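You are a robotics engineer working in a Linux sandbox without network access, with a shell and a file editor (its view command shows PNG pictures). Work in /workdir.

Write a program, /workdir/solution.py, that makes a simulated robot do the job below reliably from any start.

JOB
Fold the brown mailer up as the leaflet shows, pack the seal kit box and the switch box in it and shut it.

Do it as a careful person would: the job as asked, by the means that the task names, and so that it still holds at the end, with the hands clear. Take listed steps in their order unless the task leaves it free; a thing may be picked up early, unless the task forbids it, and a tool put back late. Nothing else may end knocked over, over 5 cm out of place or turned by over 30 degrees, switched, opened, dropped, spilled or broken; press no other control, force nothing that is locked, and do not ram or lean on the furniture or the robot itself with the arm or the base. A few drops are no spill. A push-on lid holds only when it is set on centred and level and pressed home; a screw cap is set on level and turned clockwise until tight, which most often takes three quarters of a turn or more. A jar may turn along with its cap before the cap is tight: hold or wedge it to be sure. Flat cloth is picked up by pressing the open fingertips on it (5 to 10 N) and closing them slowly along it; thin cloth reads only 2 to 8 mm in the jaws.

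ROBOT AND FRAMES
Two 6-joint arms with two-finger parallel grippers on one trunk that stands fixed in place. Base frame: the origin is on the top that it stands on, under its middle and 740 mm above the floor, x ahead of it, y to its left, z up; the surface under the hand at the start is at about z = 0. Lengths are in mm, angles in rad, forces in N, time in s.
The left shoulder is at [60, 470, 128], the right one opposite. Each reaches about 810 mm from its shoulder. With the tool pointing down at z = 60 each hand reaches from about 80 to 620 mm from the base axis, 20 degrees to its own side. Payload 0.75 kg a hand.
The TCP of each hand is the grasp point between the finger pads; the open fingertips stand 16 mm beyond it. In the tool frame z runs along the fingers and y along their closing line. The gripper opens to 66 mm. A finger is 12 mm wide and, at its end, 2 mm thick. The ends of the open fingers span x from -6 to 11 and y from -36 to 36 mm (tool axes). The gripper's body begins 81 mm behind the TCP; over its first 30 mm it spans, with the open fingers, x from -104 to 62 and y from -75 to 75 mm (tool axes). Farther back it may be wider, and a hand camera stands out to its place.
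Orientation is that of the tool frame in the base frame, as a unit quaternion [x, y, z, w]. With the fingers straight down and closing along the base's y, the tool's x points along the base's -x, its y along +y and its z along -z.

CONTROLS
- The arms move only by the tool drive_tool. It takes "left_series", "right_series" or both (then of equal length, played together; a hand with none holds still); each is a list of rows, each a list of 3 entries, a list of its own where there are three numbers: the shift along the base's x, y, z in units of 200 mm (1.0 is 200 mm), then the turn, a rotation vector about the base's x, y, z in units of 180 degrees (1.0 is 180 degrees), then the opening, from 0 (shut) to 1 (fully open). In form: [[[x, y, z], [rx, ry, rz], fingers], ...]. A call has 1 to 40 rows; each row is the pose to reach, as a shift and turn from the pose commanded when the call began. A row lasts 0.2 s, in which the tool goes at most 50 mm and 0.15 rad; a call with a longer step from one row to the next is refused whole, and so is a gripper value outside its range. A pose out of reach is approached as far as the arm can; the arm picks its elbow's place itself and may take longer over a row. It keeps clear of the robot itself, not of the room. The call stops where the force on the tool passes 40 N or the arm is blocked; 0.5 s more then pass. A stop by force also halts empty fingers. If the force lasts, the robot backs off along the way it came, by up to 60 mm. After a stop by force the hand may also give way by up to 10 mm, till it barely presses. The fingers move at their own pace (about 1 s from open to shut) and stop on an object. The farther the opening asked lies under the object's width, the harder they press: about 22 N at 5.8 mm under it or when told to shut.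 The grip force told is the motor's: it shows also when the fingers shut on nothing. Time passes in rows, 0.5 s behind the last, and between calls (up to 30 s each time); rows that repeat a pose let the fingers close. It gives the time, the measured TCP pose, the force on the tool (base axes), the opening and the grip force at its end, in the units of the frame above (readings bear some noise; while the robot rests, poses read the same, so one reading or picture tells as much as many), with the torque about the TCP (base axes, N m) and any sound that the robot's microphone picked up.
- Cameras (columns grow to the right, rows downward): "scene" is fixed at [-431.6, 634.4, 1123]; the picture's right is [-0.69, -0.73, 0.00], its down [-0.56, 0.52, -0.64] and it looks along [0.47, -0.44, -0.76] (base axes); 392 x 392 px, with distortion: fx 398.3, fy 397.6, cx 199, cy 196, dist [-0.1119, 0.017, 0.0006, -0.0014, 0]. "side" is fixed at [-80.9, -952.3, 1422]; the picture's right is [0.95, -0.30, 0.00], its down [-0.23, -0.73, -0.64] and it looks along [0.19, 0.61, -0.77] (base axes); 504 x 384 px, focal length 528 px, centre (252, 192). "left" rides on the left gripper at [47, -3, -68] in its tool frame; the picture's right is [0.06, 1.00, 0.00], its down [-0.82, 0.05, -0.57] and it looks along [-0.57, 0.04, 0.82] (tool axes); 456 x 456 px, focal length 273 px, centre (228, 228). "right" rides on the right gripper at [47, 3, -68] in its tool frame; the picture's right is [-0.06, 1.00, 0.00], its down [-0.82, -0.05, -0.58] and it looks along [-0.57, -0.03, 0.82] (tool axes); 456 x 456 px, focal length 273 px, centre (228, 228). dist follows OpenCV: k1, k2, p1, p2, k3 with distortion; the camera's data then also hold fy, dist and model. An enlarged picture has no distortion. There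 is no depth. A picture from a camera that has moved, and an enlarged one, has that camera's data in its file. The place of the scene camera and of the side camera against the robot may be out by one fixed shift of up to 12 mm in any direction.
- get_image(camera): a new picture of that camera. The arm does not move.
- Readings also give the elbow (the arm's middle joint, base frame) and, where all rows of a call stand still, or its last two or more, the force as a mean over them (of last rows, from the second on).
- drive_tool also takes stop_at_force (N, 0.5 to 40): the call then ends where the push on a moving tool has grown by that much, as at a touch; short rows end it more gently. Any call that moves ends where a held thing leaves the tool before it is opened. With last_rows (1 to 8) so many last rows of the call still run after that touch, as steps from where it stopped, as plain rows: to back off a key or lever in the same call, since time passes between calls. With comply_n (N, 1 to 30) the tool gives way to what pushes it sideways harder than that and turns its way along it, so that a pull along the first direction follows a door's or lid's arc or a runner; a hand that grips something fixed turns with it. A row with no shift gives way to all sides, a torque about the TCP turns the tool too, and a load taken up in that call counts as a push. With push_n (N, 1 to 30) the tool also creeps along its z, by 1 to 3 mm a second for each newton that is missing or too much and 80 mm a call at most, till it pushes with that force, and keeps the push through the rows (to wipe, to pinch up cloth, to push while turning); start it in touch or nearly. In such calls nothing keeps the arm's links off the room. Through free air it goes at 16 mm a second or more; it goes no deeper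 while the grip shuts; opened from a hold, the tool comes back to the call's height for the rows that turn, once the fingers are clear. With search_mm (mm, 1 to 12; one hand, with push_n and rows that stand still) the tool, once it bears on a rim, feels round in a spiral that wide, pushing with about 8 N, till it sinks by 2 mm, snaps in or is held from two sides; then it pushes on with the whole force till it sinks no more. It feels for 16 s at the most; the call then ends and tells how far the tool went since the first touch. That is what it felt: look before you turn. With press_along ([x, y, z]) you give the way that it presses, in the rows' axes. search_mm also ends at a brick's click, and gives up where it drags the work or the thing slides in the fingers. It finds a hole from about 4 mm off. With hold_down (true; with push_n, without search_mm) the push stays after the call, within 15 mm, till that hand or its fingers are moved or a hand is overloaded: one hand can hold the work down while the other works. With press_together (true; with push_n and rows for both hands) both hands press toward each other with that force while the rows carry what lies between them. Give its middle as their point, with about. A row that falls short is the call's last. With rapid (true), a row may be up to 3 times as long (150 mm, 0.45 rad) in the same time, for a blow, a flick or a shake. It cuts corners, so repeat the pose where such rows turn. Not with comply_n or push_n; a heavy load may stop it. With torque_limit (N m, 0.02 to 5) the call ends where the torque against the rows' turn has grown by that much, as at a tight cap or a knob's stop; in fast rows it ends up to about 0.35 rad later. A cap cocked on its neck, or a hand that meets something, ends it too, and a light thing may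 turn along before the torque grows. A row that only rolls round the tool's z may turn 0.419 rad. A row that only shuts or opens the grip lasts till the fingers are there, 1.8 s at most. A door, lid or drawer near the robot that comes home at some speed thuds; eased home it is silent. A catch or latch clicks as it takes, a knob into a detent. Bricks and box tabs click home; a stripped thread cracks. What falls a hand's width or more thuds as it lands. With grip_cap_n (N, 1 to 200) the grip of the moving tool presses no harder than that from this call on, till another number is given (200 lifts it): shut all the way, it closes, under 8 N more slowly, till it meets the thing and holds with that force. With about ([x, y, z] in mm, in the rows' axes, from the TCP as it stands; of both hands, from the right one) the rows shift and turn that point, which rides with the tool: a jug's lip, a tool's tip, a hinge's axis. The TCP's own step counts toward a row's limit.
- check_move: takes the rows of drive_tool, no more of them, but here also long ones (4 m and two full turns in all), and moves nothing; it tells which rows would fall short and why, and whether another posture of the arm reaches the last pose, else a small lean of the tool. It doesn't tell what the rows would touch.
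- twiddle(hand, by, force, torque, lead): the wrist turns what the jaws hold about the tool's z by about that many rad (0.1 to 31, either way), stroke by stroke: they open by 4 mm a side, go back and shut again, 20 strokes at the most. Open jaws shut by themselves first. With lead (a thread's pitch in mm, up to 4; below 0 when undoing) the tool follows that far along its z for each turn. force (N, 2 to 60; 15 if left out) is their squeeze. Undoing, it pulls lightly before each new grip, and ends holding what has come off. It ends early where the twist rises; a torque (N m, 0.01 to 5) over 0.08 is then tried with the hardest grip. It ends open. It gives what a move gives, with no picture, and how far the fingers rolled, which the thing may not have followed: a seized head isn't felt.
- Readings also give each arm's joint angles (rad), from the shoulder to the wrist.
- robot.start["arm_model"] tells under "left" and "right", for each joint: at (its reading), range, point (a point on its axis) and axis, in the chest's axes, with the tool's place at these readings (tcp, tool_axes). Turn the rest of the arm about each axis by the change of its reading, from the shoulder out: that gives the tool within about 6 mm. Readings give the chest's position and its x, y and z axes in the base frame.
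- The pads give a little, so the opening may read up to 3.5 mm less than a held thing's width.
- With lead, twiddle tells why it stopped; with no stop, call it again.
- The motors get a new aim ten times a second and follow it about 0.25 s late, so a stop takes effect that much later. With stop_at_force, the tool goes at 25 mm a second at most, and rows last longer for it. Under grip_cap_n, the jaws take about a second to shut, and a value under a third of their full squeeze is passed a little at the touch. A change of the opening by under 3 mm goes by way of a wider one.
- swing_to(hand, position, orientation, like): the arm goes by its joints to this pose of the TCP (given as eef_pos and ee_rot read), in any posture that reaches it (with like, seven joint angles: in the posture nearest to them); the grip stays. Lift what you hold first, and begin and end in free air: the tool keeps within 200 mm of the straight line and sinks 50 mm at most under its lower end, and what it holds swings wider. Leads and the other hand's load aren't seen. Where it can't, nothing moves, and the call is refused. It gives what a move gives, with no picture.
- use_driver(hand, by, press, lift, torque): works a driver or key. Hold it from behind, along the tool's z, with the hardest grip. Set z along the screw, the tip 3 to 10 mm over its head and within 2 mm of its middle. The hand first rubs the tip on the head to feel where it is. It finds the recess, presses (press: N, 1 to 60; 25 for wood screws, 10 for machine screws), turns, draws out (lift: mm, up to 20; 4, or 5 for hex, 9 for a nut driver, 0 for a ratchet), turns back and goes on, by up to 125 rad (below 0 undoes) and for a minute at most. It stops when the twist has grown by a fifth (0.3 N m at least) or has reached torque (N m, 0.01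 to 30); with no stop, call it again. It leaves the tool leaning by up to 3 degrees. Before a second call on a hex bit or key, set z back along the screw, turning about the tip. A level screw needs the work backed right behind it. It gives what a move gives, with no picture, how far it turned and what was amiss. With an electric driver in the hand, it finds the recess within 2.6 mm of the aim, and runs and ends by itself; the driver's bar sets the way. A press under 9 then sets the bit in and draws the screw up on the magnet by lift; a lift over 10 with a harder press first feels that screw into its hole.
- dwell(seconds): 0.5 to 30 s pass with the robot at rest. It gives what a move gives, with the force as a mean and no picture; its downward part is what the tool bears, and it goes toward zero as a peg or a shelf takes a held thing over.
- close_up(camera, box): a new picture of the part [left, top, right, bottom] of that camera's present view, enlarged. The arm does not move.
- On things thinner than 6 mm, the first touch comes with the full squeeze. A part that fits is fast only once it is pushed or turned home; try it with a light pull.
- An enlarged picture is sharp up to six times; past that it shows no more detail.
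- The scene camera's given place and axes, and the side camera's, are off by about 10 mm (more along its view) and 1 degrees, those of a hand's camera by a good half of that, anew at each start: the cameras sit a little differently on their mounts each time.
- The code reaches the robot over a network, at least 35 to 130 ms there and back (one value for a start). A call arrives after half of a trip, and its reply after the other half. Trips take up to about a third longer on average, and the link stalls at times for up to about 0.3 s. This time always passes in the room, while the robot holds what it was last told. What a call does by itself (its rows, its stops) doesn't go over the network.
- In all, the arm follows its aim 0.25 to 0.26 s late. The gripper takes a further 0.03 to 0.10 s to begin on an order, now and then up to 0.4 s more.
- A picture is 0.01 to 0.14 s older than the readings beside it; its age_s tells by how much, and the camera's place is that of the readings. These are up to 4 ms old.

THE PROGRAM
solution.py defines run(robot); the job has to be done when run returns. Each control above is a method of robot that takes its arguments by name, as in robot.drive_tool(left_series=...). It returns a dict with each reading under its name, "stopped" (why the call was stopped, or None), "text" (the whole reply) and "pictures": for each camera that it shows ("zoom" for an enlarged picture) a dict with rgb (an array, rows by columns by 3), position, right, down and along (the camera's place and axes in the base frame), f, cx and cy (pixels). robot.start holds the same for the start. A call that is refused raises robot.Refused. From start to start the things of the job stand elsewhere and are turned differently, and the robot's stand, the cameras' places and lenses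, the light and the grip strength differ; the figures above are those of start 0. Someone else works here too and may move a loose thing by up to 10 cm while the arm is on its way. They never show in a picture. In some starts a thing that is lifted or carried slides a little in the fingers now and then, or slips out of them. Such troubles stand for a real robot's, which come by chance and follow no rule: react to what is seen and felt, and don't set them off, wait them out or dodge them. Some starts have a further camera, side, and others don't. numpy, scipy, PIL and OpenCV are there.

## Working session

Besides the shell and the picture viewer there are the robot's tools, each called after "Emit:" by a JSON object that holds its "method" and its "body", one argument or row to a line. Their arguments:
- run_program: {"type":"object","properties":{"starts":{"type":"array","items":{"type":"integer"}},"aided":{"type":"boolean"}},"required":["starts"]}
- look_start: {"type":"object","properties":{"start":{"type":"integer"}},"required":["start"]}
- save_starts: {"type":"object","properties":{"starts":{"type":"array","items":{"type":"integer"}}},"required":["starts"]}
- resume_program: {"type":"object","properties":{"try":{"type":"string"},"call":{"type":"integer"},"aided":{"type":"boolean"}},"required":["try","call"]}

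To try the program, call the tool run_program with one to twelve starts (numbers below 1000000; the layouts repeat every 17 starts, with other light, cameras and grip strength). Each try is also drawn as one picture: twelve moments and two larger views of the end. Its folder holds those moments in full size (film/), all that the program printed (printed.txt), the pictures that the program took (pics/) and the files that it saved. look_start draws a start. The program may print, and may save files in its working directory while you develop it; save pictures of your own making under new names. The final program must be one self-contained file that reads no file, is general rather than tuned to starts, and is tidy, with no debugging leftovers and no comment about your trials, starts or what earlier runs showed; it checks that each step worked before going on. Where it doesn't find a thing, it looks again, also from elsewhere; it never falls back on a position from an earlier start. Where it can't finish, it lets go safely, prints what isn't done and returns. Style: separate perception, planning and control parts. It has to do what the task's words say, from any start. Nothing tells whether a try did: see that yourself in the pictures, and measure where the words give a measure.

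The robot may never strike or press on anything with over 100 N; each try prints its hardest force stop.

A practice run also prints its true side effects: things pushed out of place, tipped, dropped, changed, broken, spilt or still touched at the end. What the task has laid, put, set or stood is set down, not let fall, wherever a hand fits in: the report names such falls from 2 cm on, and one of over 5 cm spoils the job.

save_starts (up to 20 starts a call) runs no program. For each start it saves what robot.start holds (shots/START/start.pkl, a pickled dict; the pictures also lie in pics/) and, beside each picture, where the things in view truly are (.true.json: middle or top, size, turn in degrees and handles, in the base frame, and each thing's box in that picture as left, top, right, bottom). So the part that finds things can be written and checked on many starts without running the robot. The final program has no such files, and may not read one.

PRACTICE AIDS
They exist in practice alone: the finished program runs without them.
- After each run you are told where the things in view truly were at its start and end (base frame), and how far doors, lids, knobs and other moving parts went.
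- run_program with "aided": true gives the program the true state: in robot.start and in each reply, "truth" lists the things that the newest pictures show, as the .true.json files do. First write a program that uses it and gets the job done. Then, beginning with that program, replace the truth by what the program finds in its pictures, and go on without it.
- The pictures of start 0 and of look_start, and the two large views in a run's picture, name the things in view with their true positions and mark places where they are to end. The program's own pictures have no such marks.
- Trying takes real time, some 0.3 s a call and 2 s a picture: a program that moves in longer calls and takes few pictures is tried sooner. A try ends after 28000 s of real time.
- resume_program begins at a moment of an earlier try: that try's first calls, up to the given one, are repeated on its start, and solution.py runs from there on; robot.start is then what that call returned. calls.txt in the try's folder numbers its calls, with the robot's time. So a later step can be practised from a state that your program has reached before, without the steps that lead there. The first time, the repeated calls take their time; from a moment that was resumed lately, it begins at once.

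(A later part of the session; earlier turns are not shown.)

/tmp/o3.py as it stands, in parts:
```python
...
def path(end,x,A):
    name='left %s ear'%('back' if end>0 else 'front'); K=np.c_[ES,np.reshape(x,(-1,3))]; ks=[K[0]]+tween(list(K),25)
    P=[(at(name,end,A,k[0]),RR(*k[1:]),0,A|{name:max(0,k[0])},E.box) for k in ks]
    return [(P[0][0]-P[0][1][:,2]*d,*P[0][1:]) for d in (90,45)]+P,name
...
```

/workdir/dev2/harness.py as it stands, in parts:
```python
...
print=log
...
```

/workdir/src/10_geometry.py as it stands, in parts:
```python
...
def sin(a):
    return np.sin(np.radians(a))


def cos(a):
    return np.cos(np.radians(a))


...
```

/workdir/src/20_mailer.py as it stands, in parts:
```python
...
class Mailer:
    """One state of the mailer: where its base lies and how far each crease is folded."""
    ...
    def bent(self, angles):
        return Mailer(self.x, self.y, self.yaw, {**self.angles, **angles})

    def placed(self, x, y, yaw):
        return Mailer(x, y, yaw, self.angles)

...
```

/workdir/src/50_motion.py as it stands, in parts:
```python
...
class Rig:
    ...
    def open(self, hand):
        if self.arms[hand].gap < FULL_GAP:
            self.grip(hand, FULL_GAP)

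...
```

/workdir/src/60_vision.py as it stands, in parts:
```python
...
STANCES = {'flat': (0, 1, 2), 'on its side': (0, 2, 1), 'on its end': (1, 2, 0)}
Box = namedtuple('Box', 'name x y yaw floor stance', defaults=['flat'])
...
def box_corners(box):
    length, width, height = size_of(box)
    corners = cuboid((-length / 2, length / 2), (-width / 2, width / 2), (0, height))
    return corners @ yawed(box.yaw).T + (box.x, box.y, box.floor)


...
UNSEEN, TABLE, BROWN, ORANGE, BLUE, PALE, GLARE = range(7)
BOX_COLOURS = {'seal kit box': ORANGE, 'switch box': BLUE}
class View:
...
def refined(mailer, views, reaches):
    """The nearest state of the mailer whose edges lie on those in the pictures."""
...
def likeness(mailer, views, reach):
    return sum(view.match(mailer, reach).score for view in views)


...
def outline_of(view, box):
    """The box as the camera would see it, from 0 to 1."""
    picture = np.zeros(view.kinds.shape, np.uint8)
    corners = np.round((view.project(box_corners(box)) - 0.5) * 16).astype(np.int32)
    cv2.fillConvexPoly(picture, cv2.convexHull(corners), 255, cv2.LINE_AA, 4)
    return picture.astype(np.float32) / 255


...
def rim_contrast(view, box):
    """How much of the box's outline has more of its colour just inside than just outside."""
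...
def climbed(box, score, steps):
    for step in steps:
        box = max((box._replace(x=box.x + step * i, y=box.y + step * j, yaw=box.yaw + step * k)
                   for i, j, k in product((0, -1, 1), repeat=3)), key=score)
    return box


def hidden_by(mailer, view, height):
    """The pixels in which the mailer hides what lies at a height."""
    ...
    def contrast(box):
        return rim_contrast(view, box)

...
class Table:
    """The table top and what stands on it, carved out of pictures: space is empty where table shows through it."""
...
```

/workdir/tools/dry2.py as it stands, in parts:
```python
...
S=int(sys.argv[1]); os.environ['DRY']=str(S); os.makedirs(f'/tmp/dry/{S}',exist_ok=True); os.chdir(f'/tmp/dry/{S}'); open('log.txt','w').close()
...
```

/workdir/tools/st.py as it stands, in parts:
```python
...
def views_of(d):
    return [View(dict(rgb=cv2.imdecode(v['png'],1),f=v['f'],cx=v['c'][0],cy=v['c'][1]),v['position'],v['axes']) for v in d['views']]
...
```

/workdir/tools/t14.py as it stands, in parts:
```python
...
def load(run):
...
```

```bash
cd /workdir; for s in 105 106 109 112; do echo "=== $s"; grep -vE '^[0-9]+ [0-9]+s' runs/065_start$s/log.txt | sed "s/np.float64//g; s/Box(name=//" | grep -v 'look\|calibrated' | sed -E "s/\{'name.*('centre': \[[^]]*\]).*('tilt': [0-9.]*).*/\1 \2/; s/([0-9])\.[0-9]{3,}/\1/g" | cut -c1-170; grep MISHAP runs/065_start$s/log.txt | cut -c1-200; done
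```

```text
=== 105
  box seal kit box flat tilt 0 (410,-332,1) d(-6.0,-5.5,-1.0)
  box switch box flat tilt 0 (237,-193,37) d(-2.6,-2.2,-1.0)
  box seal kit box flat tilt 0 (410,-330,2) d(-6.5,-4.5,-0.5)
  plan ['right', 180]  31 {} 0.0s
  plan ['right', 180]  31 {} 0.0s
  plan ['right', 180, -1, 35, -60]  11 {'things': 11} 0.3s
  box seal kit box on its end tilt 90 (422,-340,31) d(-5.5,-3.5,-1.0)
  box seal kit box on its end tilt 90 (420,-340,30) d(-6.5,-3.5,-2.0)
==== TUMBLED 'seal kit box', x=(420.5), y=(-340.5), yaw=30.0, floor=0.0, stance='on its end') 'centre': [427.0, -337.0, 50.0] 'tilt': 90
#### laying the seal kit box flat at call 157
  box seal kit box on its end tilt 90 (422,-341,31) d(-5.1,-4.0,-1.0)
  box seal kit box on its end tilt 90 (421,-340,32) d(-6.1,-3.5,0.0)
  plan ['right', 180]  29 {} 0.0s
  plan ['right', 180]  29 {} 0.0s
  plan ['right', 180, [[426.0, -355.0, 46.0], [432.0, -370.0, 60.0]]]  11 {'things': 11} 0.3s
  box seal kit box on its end tilt 90 (421,-341,31) d(-6.1,-4.5,-1.0)
  box seal kit box on its end tilt 89 (431,-370,61) d(-6.2,-4.2,81.0)
  box seal kit box flat tilt 148 (347,-327,160) d(-47.9,13.8,9.0)
==== AFTER 'seal kit box', x=(347), y=(-327), yaw=160.0, floor=0.0, stance='flat') 'centre': [395.0, -341.0, 35.0] 'tilt': 148
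  box seal kit box flat tilt 148 (347,-326,-20) d(-47.9,14.7,9.0)
  plan ['right', 0]  31 {} 0.0s
  plan ['right', 0]  31 {} 0.0s
  plan ['right', 180, 1, 45, 120]  14 {} 0.4s
  box seal kit box on its end tilt 90 (421,-323,12) d(-6.0,-4.0,1.5)
  box seal kit box on its end tilt 90 (420,-323,10) d(-7.0,-4.0,-1.5)
==== TUMBLED 'seal kit box', x=(420.0), y=(-323.0), yaw=9.5, floor=0.0, stance='on its end') 'centre': [427.0, -319.0, 50.0] 'tilt': 90
  box seal kit box on its end tilt 90 (420,-323,12) d(-6.5,-4.0,0.5)
  box seal kit box on its end tilt 90 (420,-324,10) d(-7.0,-5.0,-0.5)
  plan ['right', 180]  31 {} 0.0s
  plan ['right', 180]  31 {} 0.0s
  plan ['right', 0, 1, 35, -120]  5 {'wrist': 5} 0.3s
  box seal kit box on its side tilt 90 (420,-319,72) d(-5.5,-4.0,-0.5)
  box seal kit box on its side tilt 90 (420,-319,71) d(-6.5,-4.0,-1.0)
==== TUMBLED 'seal kit box', x=(419.5), y=(-319.0), yaw=71.0, floor=0.0, stance='on its side') 'centre': [426.0, -315.0, 25.0] 'tilt': 90
#### laying the seal kit box flat at call 226
  box seal kit box on its side tilt 90 (420,-318,71) d(-6.0,-3.5,-1.0)
  box seal kit box on its side tilt 90 (420,-319,72) d(-6.0,-4.0,-0.5)
  plan ['right', 0]  31 {} 0.0s
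  plan ['right', 0]  31 {} 0.0s
  plan ['right', 180, [[409.0, -345.0, 51.0], [398.0, -370.0, 30.0]]]  20 {} 0.3s
  box seal kit box on its side tilt 90 (422,-315,70) d(-3.9,0.2,-1.5)
  box seal kit box on its side tilt 90 (388,-375,30) d(-9.8,-4.8,-0.5)
  box seal kit box flat tilt 154 (367,-348,39) d(-18.0,-5.0,7.0)
==== AFTER 'seal kit box', x=(367.0), y=(-348.0), yaw=39.0, floor=0.0, stance='flat') 'centre': [385.0, -343.0, 20.0] 'tilt': 154
  box switch box flat tilt 0 (236,-193,36) d(-3.6,-2.2,-1.5)
  plan ['right', 180]  31 {} 0.0s
  plan ['right', 180]  31 {} 0.0s
  plan ['right', 180, -1, 35, 60]  23 {} 0.3s
  box switch box on its end tilt 0 (318,-478,8) d(78.5,-287.5,-30.5)
  box switch box on its end tilt 0 (319,-478,8) d(79.0,-287.5,-30.0)
==== TUMBLED 'switch box', x=(319.0), y=(-478.5), yaw=8.0, floor=0.0, stance='on its end') 'centre': [240.0, -191.0, 11.0] 'tilt': 0
#### laying the switch box flat at call 273
  box switch box on its end tilt 0 (319,-478,8) d(79.0,-287.5,-30.5)
  box switch box on its end tilt 0 (319,-478,8) d(79.0,-287.5,-29.5)
  plan ['right', 180]  31 {} 0.0s
  plan ['right', 180]  31 {} 0.0s
  plan ['right', 180, [[297.0, -486.0, -56.0], [274.0, -494.0, 240.0]]]  21 {} 0.3s
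  box switch box on its end tilt 0 (319,-479,7) d(79.0,-287.6,-31.0)
  box switch box on its end tilt 0 (272,-496,58) d(31.8,-304.9,20.0)
  box switch box flat tilt 0 (320,-544,71) d(80.0,-353.0,33.0)
==== AFTER 'switch box', x=(320.0), y=(-544.0), yaw=71.0, floor=0.0, stance='flat') 'centre': [240.0, -191.0, 11.0] 'tilt': 0
  box switch box flat tilt 0 (346,-532,-20) d(106.0,-341.0,-57.5)
  plan ['right', 180]  31 {} 0.0s
  plan ['right', 180]  31 {} 0.0s
  plan ['right', 180, -1, 35, 120]  23 {} 0.3s
  box switch box flat tilt 0 (344,-547,89) d(103.6,-355.5,51.0)
==== TUMBLED 'switch box', x=(343), y=(-546), yaw=89.0, floor=0.0, stance='flat') 'centre': [240.0, -191.0, 11.0] 'tilt': 0
DONE
=== 106
  box seal kit box flat tilt 0 (472,-206,147) d(9.0,6.5,1.0)
  box switch box flat tilt 0 (216,-166,124) d(7.0,4.5,1.0)
  box seal kit box flat tilt 0 (471,-206,146) d(8.0,6.5,0.5)
  plan ['right', 0]  31 {} 0.0s
  plan ['right', 0]  31 {} 0.0s
  plan ['right', 0, 1, 35, 0]  12 {'joints': 12} 0.3s
  box seal kit box on its end tilt 90 (502,-302,54) d(8.5,7.5,-61.0)
  box seal kit box on its end tilt 90 (502,-301,56) d(8.5,8.0,-58.5)
==== TUMBLED 'seal kit box', x=(502.5), y=(-301.0), yaw=56.5, floor=0.0, stance='on its end') 'centre': [494.0, -309.0, 50.0] 'tilt': 90
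  box seal kit box on its end tilt 90 (502,-302,55) d(8.5,7.5,-60.0)
  box seal kit box on its end tilt 90 (504,-301,56) d(9.5,8.0,-59.0)
  plan ['right', 0]  31 {} 0.0s
  plan ['right', 0]  31 {} 0.0s
  plan ['right', 0, 1, 45, 60]  17 {} 0.2s
  box seal kit box on its side tilt 90 (500,-301,116) d(8.5,7.0,1.5)
  box seal kit box on its side tilt 90 (500,-301,116) d(9.0,7.0,1.0)
==== TUMBLED 'seal kit box', x=(500.0), y=(-301.0), yaw=116.0, floor=0.0, stance='on its side') 'centre': [491.0, -308.0, 25.0] 'tilt': 90
#### laying the seal kit box flat at call 183
  box seal kit box on its side tilt 90 (500,-301,116) d(9.0,7.0,1.5)
  box seal kit box on its side tilt 90 (500,-300,116) d(9.5,7.5,1.0)
  plan ['right', 180]  31 {} 0.0s
  plan ['right', 180]  31 {} 0.0s
  plan ['right', 180, [[459.0, -335.0, 73.0], [418.0, -370.0, 30.0]]]  28 {} 0.4s
  box seal kit box on its side tilt 90 (498,-297,116) d(7.1,11.0,0.5)
  box seal kit box on its side tilt 90 (414,-374,30) d(9.9,5.9,0.5)
  box seal kit box flat tilt 180 (388,-350,36) d(9.5,4.5,1.0)
==== AFTER 'seal kit box', x=(388.5), y=(-349.5), yaw=36.0, floor=0.0, stance='flat') 'centre': [379.0, -354.0, 10.0] 'tilt': 180
  box seal kit box flat tilt 180 (388,-350,36) d(9.5,4.5,1.5)
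  plan ['right', 180]  31 {} 0.0s
  plan ['right', 180]  31 {} 0.0s
  plan ['right', 180, -1, 35, -120]  20 {} 0.3s
  box seal kit box on its end tilt 90 (418,-342,8) d(8.5,6.5,-75.5)
  box seal kit box on its end tilt 90 (419,-342,7) d(9.0,7.0,-76.0)
==== TUMBLED 'seal kit box', x=(419.0), y=(-342.0), yaw=7.0, floor=0.0, stance='on its end') 'centre': [410.0, -349.0, 50.0] 'tilt': 90
#### laying the seal kit box flat at call 230
  box seal kit box on its end tilt 90 (418,-342,10) d(8.5,6.5,-72.5)
  box seal kit box on its end tilt 90 (418,-342,6) d(8.0,6.5,-77.0)
  plan ['right', 180]  31 {} 0.0s
  plan ['right', 180]  31 {} 0.0s
  plan ['right', 180, [[409.0, -371.0, 3.0], [400.0, -400.0, 0.0]]]  26 {} 0.4s
  box seal kit box on its end tilt 90 (420,-343,8) d(9.5,6.0,-75.5)
  box seal kit box on its end tilt 90 (396,-402,4) d(5.0,5.4,2.5)
  box seal kit box flat tilt 0 (394,-314,100) d(9.5,4.5,1.5)
==== AFTER 'seal kit box', x=(394.5), y=(-314.5), yaw=99.5, floor=0.0, stance='flat') 'centre': [385.0, -319.0, 10.0] 'tilt': 0
  box switch box flat tilt 0 (217,-166,124) d(8.0,4.0,1.0)
  plan ['right', 0]  31 {} 0.0s
  plan ['right', 0]  31 {} 0.0s
  plan ['right', 0, 1, 35, -60]  22 {} 0.5s
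  box switch box on its end tilt 90 (321,-479,-26) d(11.0,5.0,1.5)
  box switch box on its end tilt 90 (321,-480,154) d(11.0,4.5,1.5)
==== TUMBLED 'switch box', x=(321.0), y=(-479.5), yaw=153.5, floor=0.0, stance='on its end') 'centre': [310.0, -484.0, 43.0] 'tilt': 90
  box switch box on its end tilt 90 (320,-479,-27) d(10.5,5.0,1.0)
  box switch box on its end tilt 90 (322,-480,154) d(11.5,4.5,1.5)
  plan ['right', 0]  31 {} 0.0s
  plan ['right', 0]  31 {} 0.0s
  plan ['right', 0, 1, 45, 120]  18 {} 0.4s
  box switch box on its side tilt 90 (320,-480,94) d(11.5,3.5,0.5)
  box switch box on its side tilt 90 (322,-480,95) d(12.5,3.5,2.0)
==== TUMBLED 'switch box', x=(321.5), y=(-479.5), yaw=95.0, floor=0.0, stance='on its side') 'centre': [309.0, -483.0, 23.0] 'tilt': 90
#### laying the switch box flat at call 298
  box switch box None tilt 90 None [309.0, -483.0, 23.0]
  box switch box on its side tilt 90 (320,-479,94) d(11.0,4.0,1.0)
  box switch box on its side tilt 90 (322,-479,94) d(12.5,4.0,1.5)
  plan ['right', 0]  30 {} 0.0s
  plan ['right', 0]  30 {} 0.0s
  plan ['right', 0, [[321.0, -473.0, 137.0], [320.0, -467.0, 180.0]]]  27 {} 0.3s
  box switch box on its side tilt 90 (321,-479,94) d(12.0,4.0,0.5)
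  box switch box on its side tilt 90 (321,-468,0) d(12.0,4.5,0.5)
  box switch box flat tilt 159 (308,-502,-7) d(2.5,1.5,-6.0)
==== AFTER 'switch box', x=(308.5), y=(-501.5), yaw=-7.0, floor=0.0, stance='flat') 'centre': [306.0, -503.0, 18.0] 'tilt': 159
  box switch box flat tilt 159 (308,-502,-7) d(1.5,1.5,-6.0)
  plan ['right', 180]  28 {} 0.0s
  plan ['right', 180]  28 {} 0.0s
  plan ['right', 180, -1, 35, 120]  21 {} 0.3s
  box switch box on its end tilt 90 (318,-500,24) d(11.5,4.5,-88.0)
  box switch box flat tilt 90 (334,-528,114) d(26.5,-24.0,2.5)
==== TUMBLED 'switch box', x=(333.5), y=(-528.0), yaw=114.5, floor=0.0, stance='flat') 'centre': [307.0, -504.0, 43.0] 'tilt': 90
DONE
=== 109
  box seal kit box flat tilt 0 (421,4,29) d(0.0,-1.0,0.0)
  box switch box flat tilt 0 (332,-280,98) d(-2.5,-0.5,-0.5)
  box seal kit box flat tilt 0 (422,4,30) d(0.5,-1.5,0.5)
  plan ['left', 0]  -100 {'reach': -100} 0.0s
  plan ['left', 180, 15]  31 {} 0.0s
  box seal kit box flat tilt 0 (361,84,32) d(0.7,-0.6,-0.5)
  plan ['left', 0]  31 {} 0.0s
  plan ['left', 0, 1, 35, 60]  19 {} 0.5s
  box seal kit box on its end tilt 90 (420,401,2) d(-1.5,2.0,88.5)
  box seal kit box on its end tilt 90 (421,402,2) d(0.0,2.5,89.0)
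==== TUMBLED 'seal kit box', x=(421.0), y=(401.5), yaw=2.0, floor=0.0, stance='on its end') 'centre': [421.0, 399.0, 50.0] 'tilt': 90
#### laying the seal kit box flat at call 176
  box seal kit box on its end tilt 90 (420,401,2) d(-1.0,2.0,89.0)
  box seal kit box on its end tilt 90 (421,402,2) d(0.0,2.5,88.5)
  plan ['left', 180]  31 {} 0.0s
  plan ['left', 180]  31 {} 0.0s
  plan ['left', 180, [[400.0, 391.0, 1.0], [380.0, 380.0, 0.0]]]  28 {} 0.3s
  box seal kit box on its end tilt 90 (420,402,2) d(-1.5,2.5,89.5)
  box seal kit box on its end tilt 90 (378,381,-0) d(-3.0,3.0,-25.5)
  box seal kit box flat tilt 180 (377,462,97) d(0.0,0.5,0.0)
==== AFTER 'seal kit box', x=(377.0), y=(461.5), yaw=97.0, floor=0.0, stance='flat') 'centre': [377.0, 461.0, 10.0] 'tilt': 180
  box seal kit box flat tilt 180 (376,462,97) d(-1.5,1.0,0.0)
  plan ['left', 0]  31 {} 0.0s
  plan ['left', 0]  31 {} 0.0s
  plan ['left', 0, 1, 35, 0]  23 {} 0.4s
  box seal kit box on its end tilt 90 (380,481,6) d(-1.5,2.0,-1.0)
  box seal kit box on its end tilt 90 (382,482,6) d(-0.5,2.5,-0.5)
==== TUMBLED 'seal kit box', x=(381.5), y=(481.5), yaw=6.5, floor=0.0, stance='on its end') 'centre': [382.0, 479.0, 50.0] 'tilt': 90
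  box seal kit box on its end tilt 90 (380,481,6) d(-2.0,2.0,-0.5)
  box seal kit box on its end tilt 90 (382,482,6) d(-0.0,2.6,-1.0)
  plan ['left', 180]  31 {} 0.0s
  plan ['left', 180]  31 {} 0.0s
  plan ['left', 180, -1, 35, 60]  15 {} 0.3s
  box seal kit box on its side tilt 90 (381,484,66) d(-1.0,2.5,0.0)
  box seal kit box on its side tilt 90 (382,484,66) d(-0.2,1.5,0.5)
==== TUMBLED 'seal kit box', x=(381), y=(483), yaw=66.5, floor=0.0, stance='on its side') 'centre': [382.0, 482.0, 25.0] 'tilt': 90
#### laying the seal kit box flat at call 245
  box seal kit box on its side tilt 90 (381,484,66) d(-1.2,2.0,0.0)
  box seal kit box on its side tilt 90 (382,484,66) d(0.1,2.1,0.5)
  plan ['left', 0]  31 {} 0.0s
  plan ['left', 0]  31 {} 0.0s
  plan ['left', 180, [[381.0, 465.0, 33.0], [380.0, 445.0, 0.0]]]  27 {} 0.3s
  box seal kit box on its side tilt 90 (380,483,66) d(-1.7,0.5,-0.5)
laying the seal kit box flat: stopped in row 10 (left hand): the held thing left the tool; the commanded pose is now the measured one
==== AFTER 'seal kit box', x=(382), y=(484), yaw=66.5, floor=0.0, stance='on its side') 'centre': [403.0, 525.0, 25.0] 'tilt': 90
#### laying the seal kit box flat at call 271
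  box seal kit box on its side tilt 90 (403,527,58) d(0.1,1.6,-0.5)
  box seal kit box on its side tilt 90 (404,527,58) d(0.6,2.1,0.0)
  plan ['left', 0]  31 {} 0.0s
  plan ['left', 0]  31 {} 0.0s
  plan ['left', 180, [[411.0, 508.0, 44.0], [418.0, 490.0, 30.0]]]  28 {} 0.3s
  box seal kit box on its side tilt 90 (401,526,58) d(-1.6,0.8,-0.5)
  box seal kit box on its side tilt 89 (419,491,30) d(-2.1,1.9,0.0)
  box seal kit box flat tilt 0 (396,519,37) d(0.5,2.0,-1.0)
==== AFTER 'seal kit box', x=(396.5), y=(519.0), yaw=37.0, floor=0.0, stance='flat') 'centre': [396.0, 517.0, 10.0] 'tilt': 0
  box switch box flat tilt 0 (331,-280,98) d(-3.0,0.5,-0.5)
  plan ['right', 0]  31 {} 0.0s
  plan ['right', 0]  31 {} 0.0s
  plan ['right', 0, 1, 35, 0]  23 {} 0.4s
  box switch box on its end tilt 90 (418,-322,8) d(-3.0,-0.5,-0.5)
  box switch box on its end tilt 90 (418,-320,189) d(-3.0,0.5,1.0)
==== TUMBLED 'switch box', x=(418.0), y=(-320.5), yaw=189.0, floor=0.0, stance='on its end') 'centre': [421.0, -321.0, 43.0] 'tilt': 90
#### laying the switch box flat at call 318
  box switch box on its end tilt 90 (418,-320,8) d(-3.0,1.0,-0.5)
  box switch box on its end tilt 90 (418,-320,10) d(-3.5,0.5,1.5)
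  plan ['right', 180]  31 {} 0.0s
  plan ['right', 180]  31 {} 0.0s
  plan ['right', 180, [[442.0, -334.0, 35.0], [466.0, -346.0, 60.0]]]  26 {} 0.4s
  box switch box on its end tilt 90 (418,-321,8) d(-2.5,0.0,-0.5)
  box switch box on its end tilt 89 (466,-348,60) d(-1.6,0.5,83.5)
  box switch box flat tilt 180 (409,-322,158) d(-2.0,1.0,0.0)
==== AFTER 'switch box', x=(409.0), y=(-322.0), yaw=158.0, floor=0.0, stance='flat') 'centre': [411.0, -323.0, 11.0] 'tilt': 180
  box switch box flat tilt 180 (410,-322,158) d(-1.5,1.0,0.0)
  plan ['right', 180]  31 {} 0.0s
  plan ['right', 180]  31 {} 0.0s
  plan ['right', 0, -1, 45, 120]  19 {} 0.4s
  box switch box on its end tilt 90 (420,-320,11) d(-3.5,2.5,3.0)
  box switch box on its end tilt 90 (418,-322,10) d(-5.0,1.0,1.5)
==== TUMBLED 'switch box', x=(418.0), y=(-322.0), yaw=9.5, floor=0.0, stance='on its end') 'centre': [423.0, -323.0, 43.0] 'tilt': 90
  box switch box on its end tilt 90 (419,-321,11) d(-3.5,2.0,3.0)
  box switch box on its end tilt 90 (419,-322,190) d(-3.5,0.5,1.5)
  plan ['right', 0]  31 {} 0.0s
  plan ['right', 0]  31 {} 0.0s
  plan ['right', 0, 1, 35, -60]  6 {'joints': 7, 'table': 14} 0.3s
  box switch box on its side tilt 90 (420,-322,128) d(-3.5,-0.5,-1.5)
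  box switch box on its side tilt 90 (420,-320,129) d(-4.0,0.5,-1.0)
==== TUMBLED 'switch box', x=(420.0), y=(-320.5), yaw=129.0, floor=0.0, stance='on its side') 'centre': [424.0, -321.0, 23.0] 'tilt': 90
#### laying the switch box flat at call 386
  box switch box on its side tilt 90 (420,-320,128) d(-3.5,0.5,-1.5)
  box switch box on its side tilt 90 (421,-321,129) d(-3.3,0.4,-1.0)
  plan ['right', 180]  31 {} 0.0s
  plan ['right', 180]  31 {} 0.0s
  plan ['right', 180, [[435.0, -329.0, 94.0], [449.0, -336.0, 60.0]]]  27 {} 0.4s
  box switch box on its side tilt 90 (418,-319,129) d(-5.8,2.0,-1.0)
  box switch box on its side tilt 90 (449,-338,61) d(-2.7,1.6,-1.0)
  box switch box flat tilt 180 (414,-332,68) d(-1.5,-0.5,0.0)
==== AFTER 'switch box', x=(414.5), y=(-331.5), yaw=68.0, floor=0.0, stance='flat') 'centre': [416.0, -331.0, 11.0] 'tilt': 180
DONE
257 323s dr l e0/0 F[3 1 2] g0.0/16 M(72,204,-13)  MISHAP stopped in row 10 (left hand): the held thing left the tool; the commanded pose is now the measured one NOTE ['stopped in row 10 (left hand): 
=== 112
  box seal kit box flat tilt 0 (350,-31,22) d(0.0,-1.0,0.5)
  box switch box flat tilt 0 (352,-275,28) d(0.0,-1.0,0.5)
  box seal kit box flat tilt 0 (350,-30,22) d(0.0,-0.5,0.5)
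  plan ['right', 0]  31 {} 0.0s
  plan ['right', 0]  31 {} 0.0s
  plan ['right', 180, 1, 45, 120]  14 {} 0.3s
==== tumble failed stopped in row 11 (right hand): the held thing left the tool; the commanded pose is now the measured one
  box seal kit box flat tilt 0 (472,-273,109) d(-0.5,-3.0,0.0)
  plan ['right', 180]  31 {} 0.0s
  plan ['right', 180]  31 {} 0.0s
  plan ['right', 180, -1, 35, -60]  22 {} 0.3s
  box seal kit box on its end tilt 90 (500,-300,140) d(-0.5,-2.5,1.5)
  box seal kit box on its end tilt 90 (500,-298,-40) d(-1.0,-1.5,0.5)
==== TUMBLED 'seal kit box', x=(500.0), y=(-298.5), yaw=-40.5, floor=0.0, stance='on its end') 'centre': [501.0, -297.0, 50.0] 'tilt': 90
#### laying the seal kit box flat at call 192
  box seal kit box on its end tilt 90 (500,-300,140) d(-0.5,-2.5,1.5)
  box seal kit box on its end tilt 90 (500,-299,-40) d(-1.5,-2.0,0.5)
  plan ['right', 0]  31 {} 0.0s
  plan ['right', 0]  31 {} 0.0s
  plan ['right', 0, [[430.0, -350.0, -110.0], [360.0, -400.0, 180.0]]]  28 {} 0.4s
  box seal kit box on its end tilt 90 (500,-298,-40) d(-1.0,-1.5,0.5)
  box seal kit box on its end tilt 90 (362,-400,-1) d(0.5,-1.0,-31.0)
  box seal kit box flat tilt 0 (356,-482,82) d(-0.5,-1.5,-0.5)
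==== AFTER 'seal kit box', x=(355.5), y=(-482.5), yaw=82.5, floor=0.0, stance='flat') 'centre': [356.0, -481.0, 10.0] 'tilt': 0
  box switch box flat tilt 0 (352,-275,26) d(0.5,-1.0,-0.5)
  plan ['right', 180]  31 {} 0.0s
  plan ['right', 180]  31 {} 0.0s
  plan ['right', 180, -1, 35, 60]  21 {} 0.3s
  box switch box on its end tilt 90 (419,-320,-4) d(-1.0,-2.5,-0.5)
  box switch box on its end tilt 90 (419,-318,-2) d(-1.0,-1.5,2.0)
==== TUMBLED 'switch box', x=(419.0), y=(-318.5), yaw=-2.0, floor=0.0, stance='on its end') 'centre': [420.0, -317.0, 43.0] 'tilt': 90
  box switch box on its end tilt 90 (419,-319,-4) d(-1.0,-2.0,-0.5)
  box switch box on its end tilt 90 (418,-318,-2) d(-1.5,-1.5,1.5)
  plan ['right', 180]  31 {} 0.0s
  plan ['right', 180]  31 {} 0.0s
  plan ['right', 0, 1, 45, -120]  17 {} 0.3s
  box switch box on its side tilt 90 (419,-318,60) d(0.0,-2.0,0.5)
  box switch box on its side tilt 90 (418,-318,56) d(-0.5,-1.5,-3.0)
==== TUMBLED 'switch box', x=(418.5), y=(-317.5), yaw=56.0, floor=0.0, stance='on its side') 'centre': [419.0, -316.0, 23.0] 'tilt': 90
#### laying the switch box flat at call 262
  box switch box on its side tilt 90 (420,-319,60) d(0.8,-2.6,0.5)
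  box switch box on its side tilt 90 (420,-318,56) d(0.8,-1.6,-3.0)
  plan ['right', 0]  31 {} 0.0s
  plan ['right', 0]  31 {} 0.0s
  plan ['right', 180, [[434.0, -327.0, 58.0], [449.0, -336.0, 60.0]]]  28 {} 0.4s
  box switch box on its side tilt 90 (419,-318,58) d(0.3,-2.1,-0.5)
  box switch box on its side tilt 90 (451,-335,60) d(0.3,0.4,0.5)
  box switch box flat tilt 180 (416,-327,68) d(1.3,-2.5,0.5)
==== AFTER 'switch box', x=(416), y=(-327), yaw=68.5, floor=0.0, stance='flat') 'centre': [415.0, -325.0, 11.0] 'tilt': 180
  box switch box flat tilt 180 (416,-328,68) d(1.3,-3.0,0.5)
  plan ['right', 0]  31 {} 0.0s
  plan ['right', 0]  31 {} 0.0s
  plan ['right', 180, -1, 35, -120]  24 {} 0.3s
  box switch box on its end tilt 90 (420,-321,39) d(-0.5,-2.0,-90.0)
  box switch box on its end tilt 90 (420,-320,40) d(0.0,-1.5,-89.5)
==== TUMBLED 'switch box', x=(420.0), y=(-320.5), yaw=39.5, floor=0.0, stance='on its end') 'centre': [420.0, -319.0, 43.0] 'tilt': 90
#### laying the switch box flat at call 309
  box switch box on its end tilt 90 (420,-321,39) d(-0.5,-2.0,-90.0)
  box switch box on its end tilt 90 (420,-320,40) d(-0.5,-1.0,-89.5)
  plan ['right', 180]  31 {} 0.0s
  plan ['right', 180]  31 {} 0.0s
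  plan ['right', 180, [[443.0, -333.0, 50.0], [466.0, -346.0, 60.0]]]  27 {} 0.3s
  box switch box on its end tilt 90 (420,-321,39) d(0.0,-2.0,-90.0)
  box switch box on its end tilt 90 (468,-346,60) d(0.2,-0.9,43.5)
  box switch box flat tilt 0 (398,-313,159) d(-0.5,-1.0,0.0)
==== AFTER 'switch box', x=(397.5), y=(-313.0), yaw=159.0, floor=0.0, stance='flat') 'centre': [398.0, -312.0, 11.0] 'tilt': 0
DONE
147 171s dr r e0/0 F[-4 -3 0] g10.5/0 M(98,174,29)  MISHAP stopped in row 11 (right hand): the held thing left the tool; the commanded pose is now the measured one NOTE ['stopped in row 11 (right hand
```

```bash
cd /workdir; export OMP_NUM_THREADS=1; cat > /tmp/v1.py <<'EOF'
exec(open('/workdir/tools/replay.py').read())
F=sorted(glob.glob('/workdir/runs/065_start106/box_*.pkl')); ims=[]
for f in F[-2:]+[f for f in F if 298<int(f[-7:-4])<304][:1]:
    d=pickle.load(open(f,'rb')); v=views_of(d)[0]; ims.append(v.picture['rgb'][...,::-1]); print(f,d['guess'])
d=pickle.load(open('/workdir/runs/050_start44/look_655.pkl','rb')); V=views_of(d)
ims+=[cv2.resize(v.picture['rgb'][...,::-1],(456,456)) for v in V[:3]]
cv2.imwrite('/workdir/view/a.png',np.vstack([np.hstack(ims[:3]),np.hstack(ims[3:])]))
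EOF
python /tmp/v1.py
```

```text
/workdir/runs/065_start106/box_364.pkl ('switch box', np.float64(346.0), np.float64(-502.0), 0.0, 0.0, 'flat')
/workdir/runs/065_start106/box_367.pkl ('switch box', np.float64(328.5), np.float64(-521.5), 0.0, 0.0, 'flat')
/workdir/runs/065_start106/box_301.pkl ('switch box', np.float64(327.5), np.float64(-501.5), 0.0, 0.0, 'flat')
```

View /workdir/view/a.png

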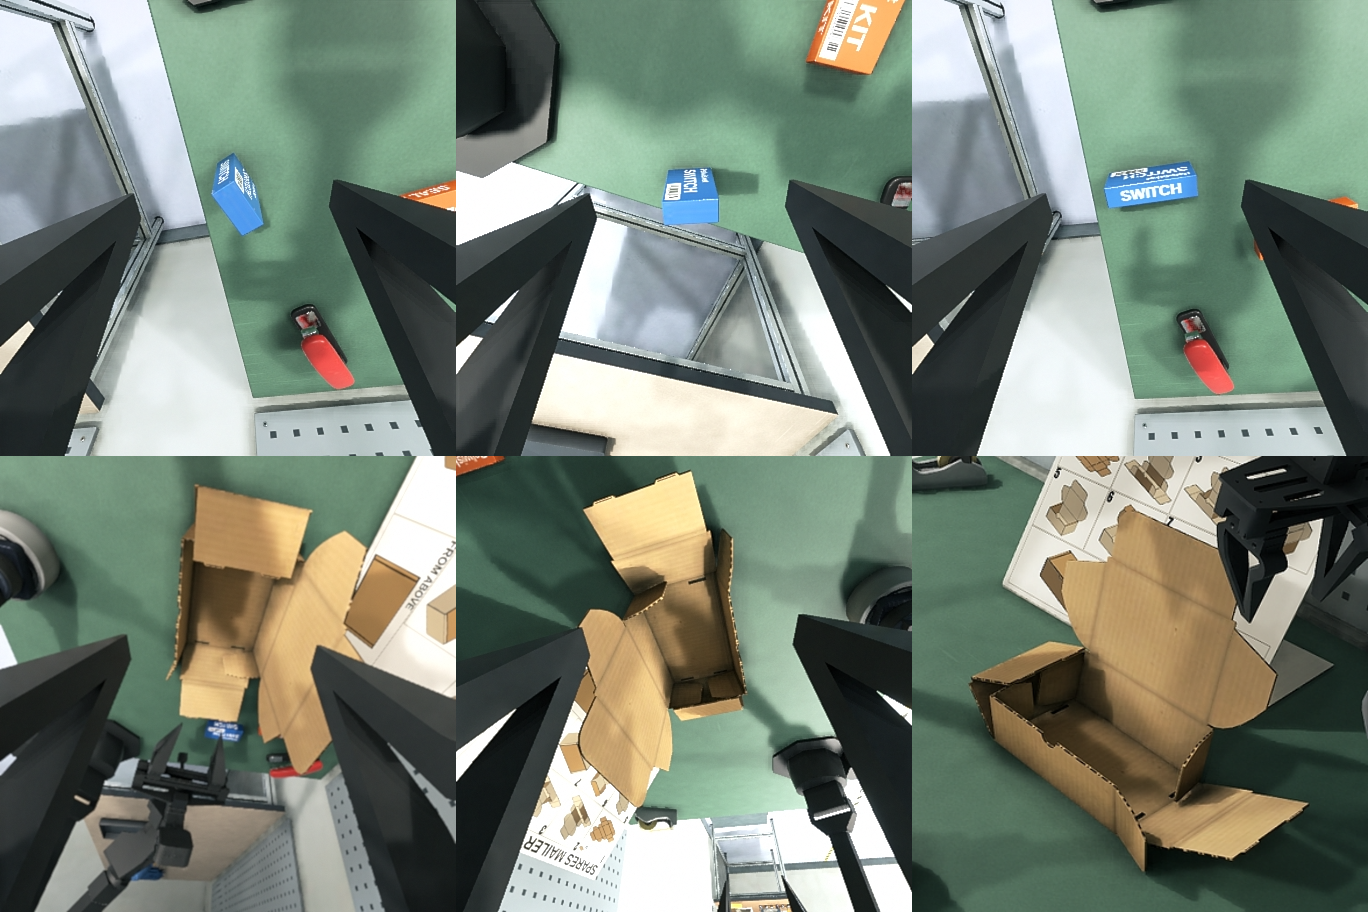

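```bash
cd /workdir; export OMP_NUM_THREADS=1; cat > /tmp/v2.py <<'EOF'
exec(open('/workdir/tools/replay.py').read())
for f in ('050_start44/look_655','050_start44/look_568','050_start43/look_587'):
    d=pickle.load(open('/workdir/runs/%s.pkl'%f,'rb')); V=views_of(d); t=Mailer(*d['truth']); m=refined(t.placed(*d['fit'][:3]),V,(6,4,3))
    b=likeness(m.bent({'right front ear':d['fit'][3]['right front ear']}),V,6)
    print(f,round(t['right front ear']),[(a,int(likeness(m.bent({'right front ear':a}),V,6)-b)) for a in range(-24,25,6)])
seen=set()
for D in sorted(glob.glob('/workdir/runs/05[2-9]_*'))[::-1]:
    s=int(D.split('start')[1])%17; S=sorted(glob.glob(D+'/state_*.pkl'))
    if s in seen or len(S)<8: continue
    seen.add(s); out=[]
    for f in (S[0],S[7]):
        d=pickle.load(open(f,'rb')); top,h,B=d['table']; E=distance_transform_edt(np.pad(top,1))[1:-1,1:-1]*10
        for b in B.values():
            b=Box(*b); i=((box_corners(b)-Table.CELLS[0,0])/10).T[:2]; out.append('(%d,%d) %d'%(b.x,b.y,map_coordinates(E,i,order=1).min()))
    print(s,out)
EOF
python /tmp/v2.py
```

```text
050_start44/look_655 -17 [(-24, -30), (-18, 2), (-12, 14), (-6, -1), (0, -16), (6, -19), (12, -20), (18, -25), (24, -33)]
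050_start44/look_568 -10 [(-24, -59), (-18, -20), (-12, 0), (-6, 6), (0, -1), (6, -14), (12, -16), (18, -18), (24, -19)]
050_start43/look_587 -16 [(-24, 33), (-18, 78), (-12, 74), (-6, 23), (0, -11), (6, -17), (12, -17), (18, -10), (24, -12)]
7 ['(419,4) 254', '(330,-279) 215', '(411,401) 268', '(418,-322) 195']
3 ['(411,-330) 162', '(236,-192) 258', '(411,-330) 162', '(396,-439) 87']
15 ['(343,-129) 331', '(275,-258) 250', '(423,-322) 202', '(315,-421) 106']
14 ['(122,279) 275', '(184,432) 222', '(315,380) 74', '(184,432) 222']
12 ['(605,-266) 58', '(279,-121) 314', '(605,-266) 58', '(282,-342) 184']
8 ['(523,-274) 162', '(174,-225) 202', '(501,-302) 179', '(276,-339) 238']
6 ['(368,-301) 206', '(299,-58) 332', '(368,-301) 206', '(320,-421) 91']
2 ['(211,-97) 297', '(132,-269) 188', '(274,-340) 184', '(316,-440) 86']
1 ['(323,-88) 351', '(185,-145) 232', '(436,-321) 211', '(279,-340) 186']
0 ['(551,-52) 126', '(112,-164) 136', '(502,-300) 177', '(279,-340) 177']
16 ['(412,-81) 260', '(260,-208) 292', '(501,-301) 168', '(285,-341) 175']
13 ['(364,-122) 313', '(147,-179) 179', '(441,-321) 192', '(276,-340) 186']
11 ['(507,-146) 167', '(361,-151) 321', '(425,-420) 104', '(419,-320) 206']
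10 ['(350,-31) 323', '(352,-276) 233', '(342,-440) 85', '(362,-340) 186']
9 ['(593,-300) 108', '(362,-70) 321', '(593,-300) 108', '(416,-320) 205']
5 ['(409,-219) 276', '(344,-40) 343', '(417,-321) 203', '(343,-419) 106']
4 ['(471,-205) 212', '(216,-164) 243', '(498,-299) 191', '(282,-343) 174']
```

```bash
cd /workdir; export OMP_NUM_THREADS=1; cat > tools/stances.py <<'EOF'
# saved pictures of boxes from afar: cover and contrast of each stance
exec(open('/workdir/tools/st.py').read())
from multiprocessing import Pool
def one(f):
    d=pickle.load(open(f,'rb')); t=d['truth']; g=Box(*d['guess']); v=views_of(d)[0]
    if not t or np.linalg.norm(v.position-(g.x,g.y,g.floor))<240 or g.yaw!=0 or g.stance!='flat': return None
    D=os.path.dirname(f); n=int(f[-7:-4]); S=sorted(glob.glob(D+'/state_*.pkl')); S=[x for x in S if int(x[-7:-4])<=n] or S[:1]
    if not S: return None
    m=Mailer(*pickle.load(open(S[-1],'rb'))['mailer'])
    colour=BOX_COLOURS[g.name]; votes=np.array([0,-1,-0.1 if colour==ORANGE else -1,-1,-1,.7,.7],np.float32); votes[colour]=1; votes=votes[v.kinds]
    votes[hidden_by(m,v,box_corners(g)[:,2].max())&(v.kinds==BROWN)]=0
    cover=lambda b:float((outline_of(v,b)*votes).sum()); contrast=lambda b:rim_contrast(v,b)
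    def placed(box):
        box=max((climbed(box._replace(yaw=yaw),cover,(12,12,8,8,4,4)) for yaw in range(0,180,30)),key=cover); return climbed(box,cover,(4,2,2,1))
    def sharp(box):
        for _ in range(2):
            box=climbed(box,contrast,(1,.5)); box=max((box._replace(x=box.x+d*cos(box.yaw),y=box.y+d*sin(box.yaw)) for d in np.arange(-14,14.1,.5)),key=contrast)
        return box
    B=[placed(g._replace(stance=s)) for s in STANCES]; C=[sharp(b) for b in B]
    return f.split('runs/')[1],g.name,t['centre'][2],[cover(b) for b in B],[contrast(b) for b in C]
F=sorted(sum([glob.glob('/workdir/runs/%s*/box_*.pkl'%r) for r in sys.argv[1:]],[]))
with Pool(2) as p: R=[r for r in p.map(one,F,1) if r]
pickle.dump(R,open('/tmp/stances.pkl','wb')); print(len(R))
EOF
time python tools/stances.py 05 065
```

```text
324
real	3m7.073s
user	6m7.117s
sys	0m0.715s
```

```bash
cd /workdir; cat > /tmp/v3.py <<'EOF'
import pickle,numpy as np
R=pickle.load(open('/tmp/stances.pkl','rb'))
flat=[r for r in R if r[0].startswith('05')]; other=[r for r in R if not r[0].startswith('05')]
for nm,f in (('cover',lambda r:np.array(r[3])),('contrast',lambda r:np.array(r[4])),('product',lambda r:np.array(r[3])*np.array(r[4]))):
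    ratio=lambda r:max(f(r)[1:])/max(f(r)[0],1)
    flat.sort(key=lambda r:-ratio(r)); print(nm,'flat worst',len(flat))
    for r in flat[:5]: print('   ',r[0],r[1][:4],np.round(r[3]),np.round(r[4]),'%.2f'%ratio(r))
    st=[r for r in other if r[2] in (23,25,43,50)]; 
    def margin(r):
        k=1 if r[2]<30 else 2; s=f(r); return s[k]/max(np.delete(s,k).max(),1)
    st.sort(key=margin); print(' standing worst',len(st))
    for r in st[:5]: print('   ',r[0],r[1][:4],r[2],np.round(r[3]),np.round(r[4]),'%.2f'%margin(r))
EOF
python /tmp/v3.py
```

```text
cover flat worst 204
    052_start39/box_134.pkl seal [1051.  557. 1093.] [86. 43. 70.] 1.04
    052_start39/box_169.pkl seal [ 997.  500. 1024.] [77. 32. 61.] 1.03
    050_start40/box_235.pkl seal [1375. 1084. 1375.] [131.  91.  75.] 1.00
    054_start40/box_130.pkl seal [1707. 1267. 1580.] [151. 110. 110.] 0.93
    052_start40/box_130.pkl seal [1735. 1275. 1591.] [152. 111. 115.] 0.92
 standing worst 77
    065_start106/box_367.pkl swit 43.0 [3023. 2647. 2821.] [ 64.  58. 176.] 0.93
    065_start106/box_301.pkl swit 23.0 [1942. 1933. 1176.] [ 69. 191.  92.] 1.00
    065_start106/box_283.pkl swit 43.0 [2183. 1900. 2530.] [ 43.  55. 169.] 1.16
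    065_start106/box_277.pkl swit 43.0 [2127. 1911. 2552.] [ 52.  55. 171.] 1.20
    065_start109/box_226.pkl seal 50.0 [  68. 1583. 1969.] [ 68. 122. 200.] 1.24
contrast flat worst 204
    052_start39/box_134.pkl seal [1051.  557. 1093.] [86. 43. 70.] 0.81
    052_start39/box_169.pkl seal [ 997.  500. 1024.] [77. 32. 61.] 0.80
    052_start40/box_130.pkl seal [1735. 1275. 1591.] [152. 111. 115.] 0.75
    050_start48/box_147.pkl seal [4619. 3373. 2940.] [180. 133.  84.] 0.74
    054_start48/box_147.pkl seal [4648. 3391. 2977.] [194. 144.  83.] 0.74
 standing worst 77
    065_start105/box_207.pkl seal 50.0 [1234. 1851. 2400.] [ 70. 135. 160.] 1.18
    065_start106/box_233.pkl seal 50.0 [ 534. 1716. 2194.] [ 73. 140. 166.] 1.19
    065_start109/box_368.pkl swit 43.0 [1148. 1559. 2121.] [ 64. 130. 156.] 1.21
    065_start109/box_362.pkl swit 43.0 [1171. 1564. 2129.] [ 73. 127. 161.] 1.27
    065_start106/box_227.pkl seal 50.0 [ 492. 1732. 2233.] [ 69. 140. 182.] 1.30
product flat worst 204
    052_start39/box_134.pkl seal [1051.  557. 1093.] [86. 43. 70.] 0.84
    052_start39/box_169.pkl seal [ 997.  500. 1024.] [77. 32. 61.] 0.82
    052_start40/box_130.pkl seal [1735. 1275. 1591.] [152. 111. 115.] 0.69
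    054_start40/box_130.pkl seal [1707. 1267. 1580.] [151. 110. 110.] 0.67
    054_start42/box_174.pkl seal [2843. 1747. 2497.] [198.  95. 130.] 0.58
 standing worst 77
    065_start106/box_233.pkl seal 50.0 [ 534. 1716. 2194.] [ 73. 140. 166.] 1.52
    065_start105/box_207.pkl seal 50.0 [1234. 1851. 2400.] [ 70. 135. 160.] 1.53
    065_start109/box_368.pkl swit 43.0 [1148. 1559. 2121.] [ 64. 130. 156.] 1.64
    065_start106/box_227.pkl seal 50.0 [ 492. 1732. 2233.] [ 69. 140. 182.] 1.67
    065_start109/box_362.pkl swit 43.0 [1171. 1564. 2129.] [ 73. 127. 161.] 1.73
```

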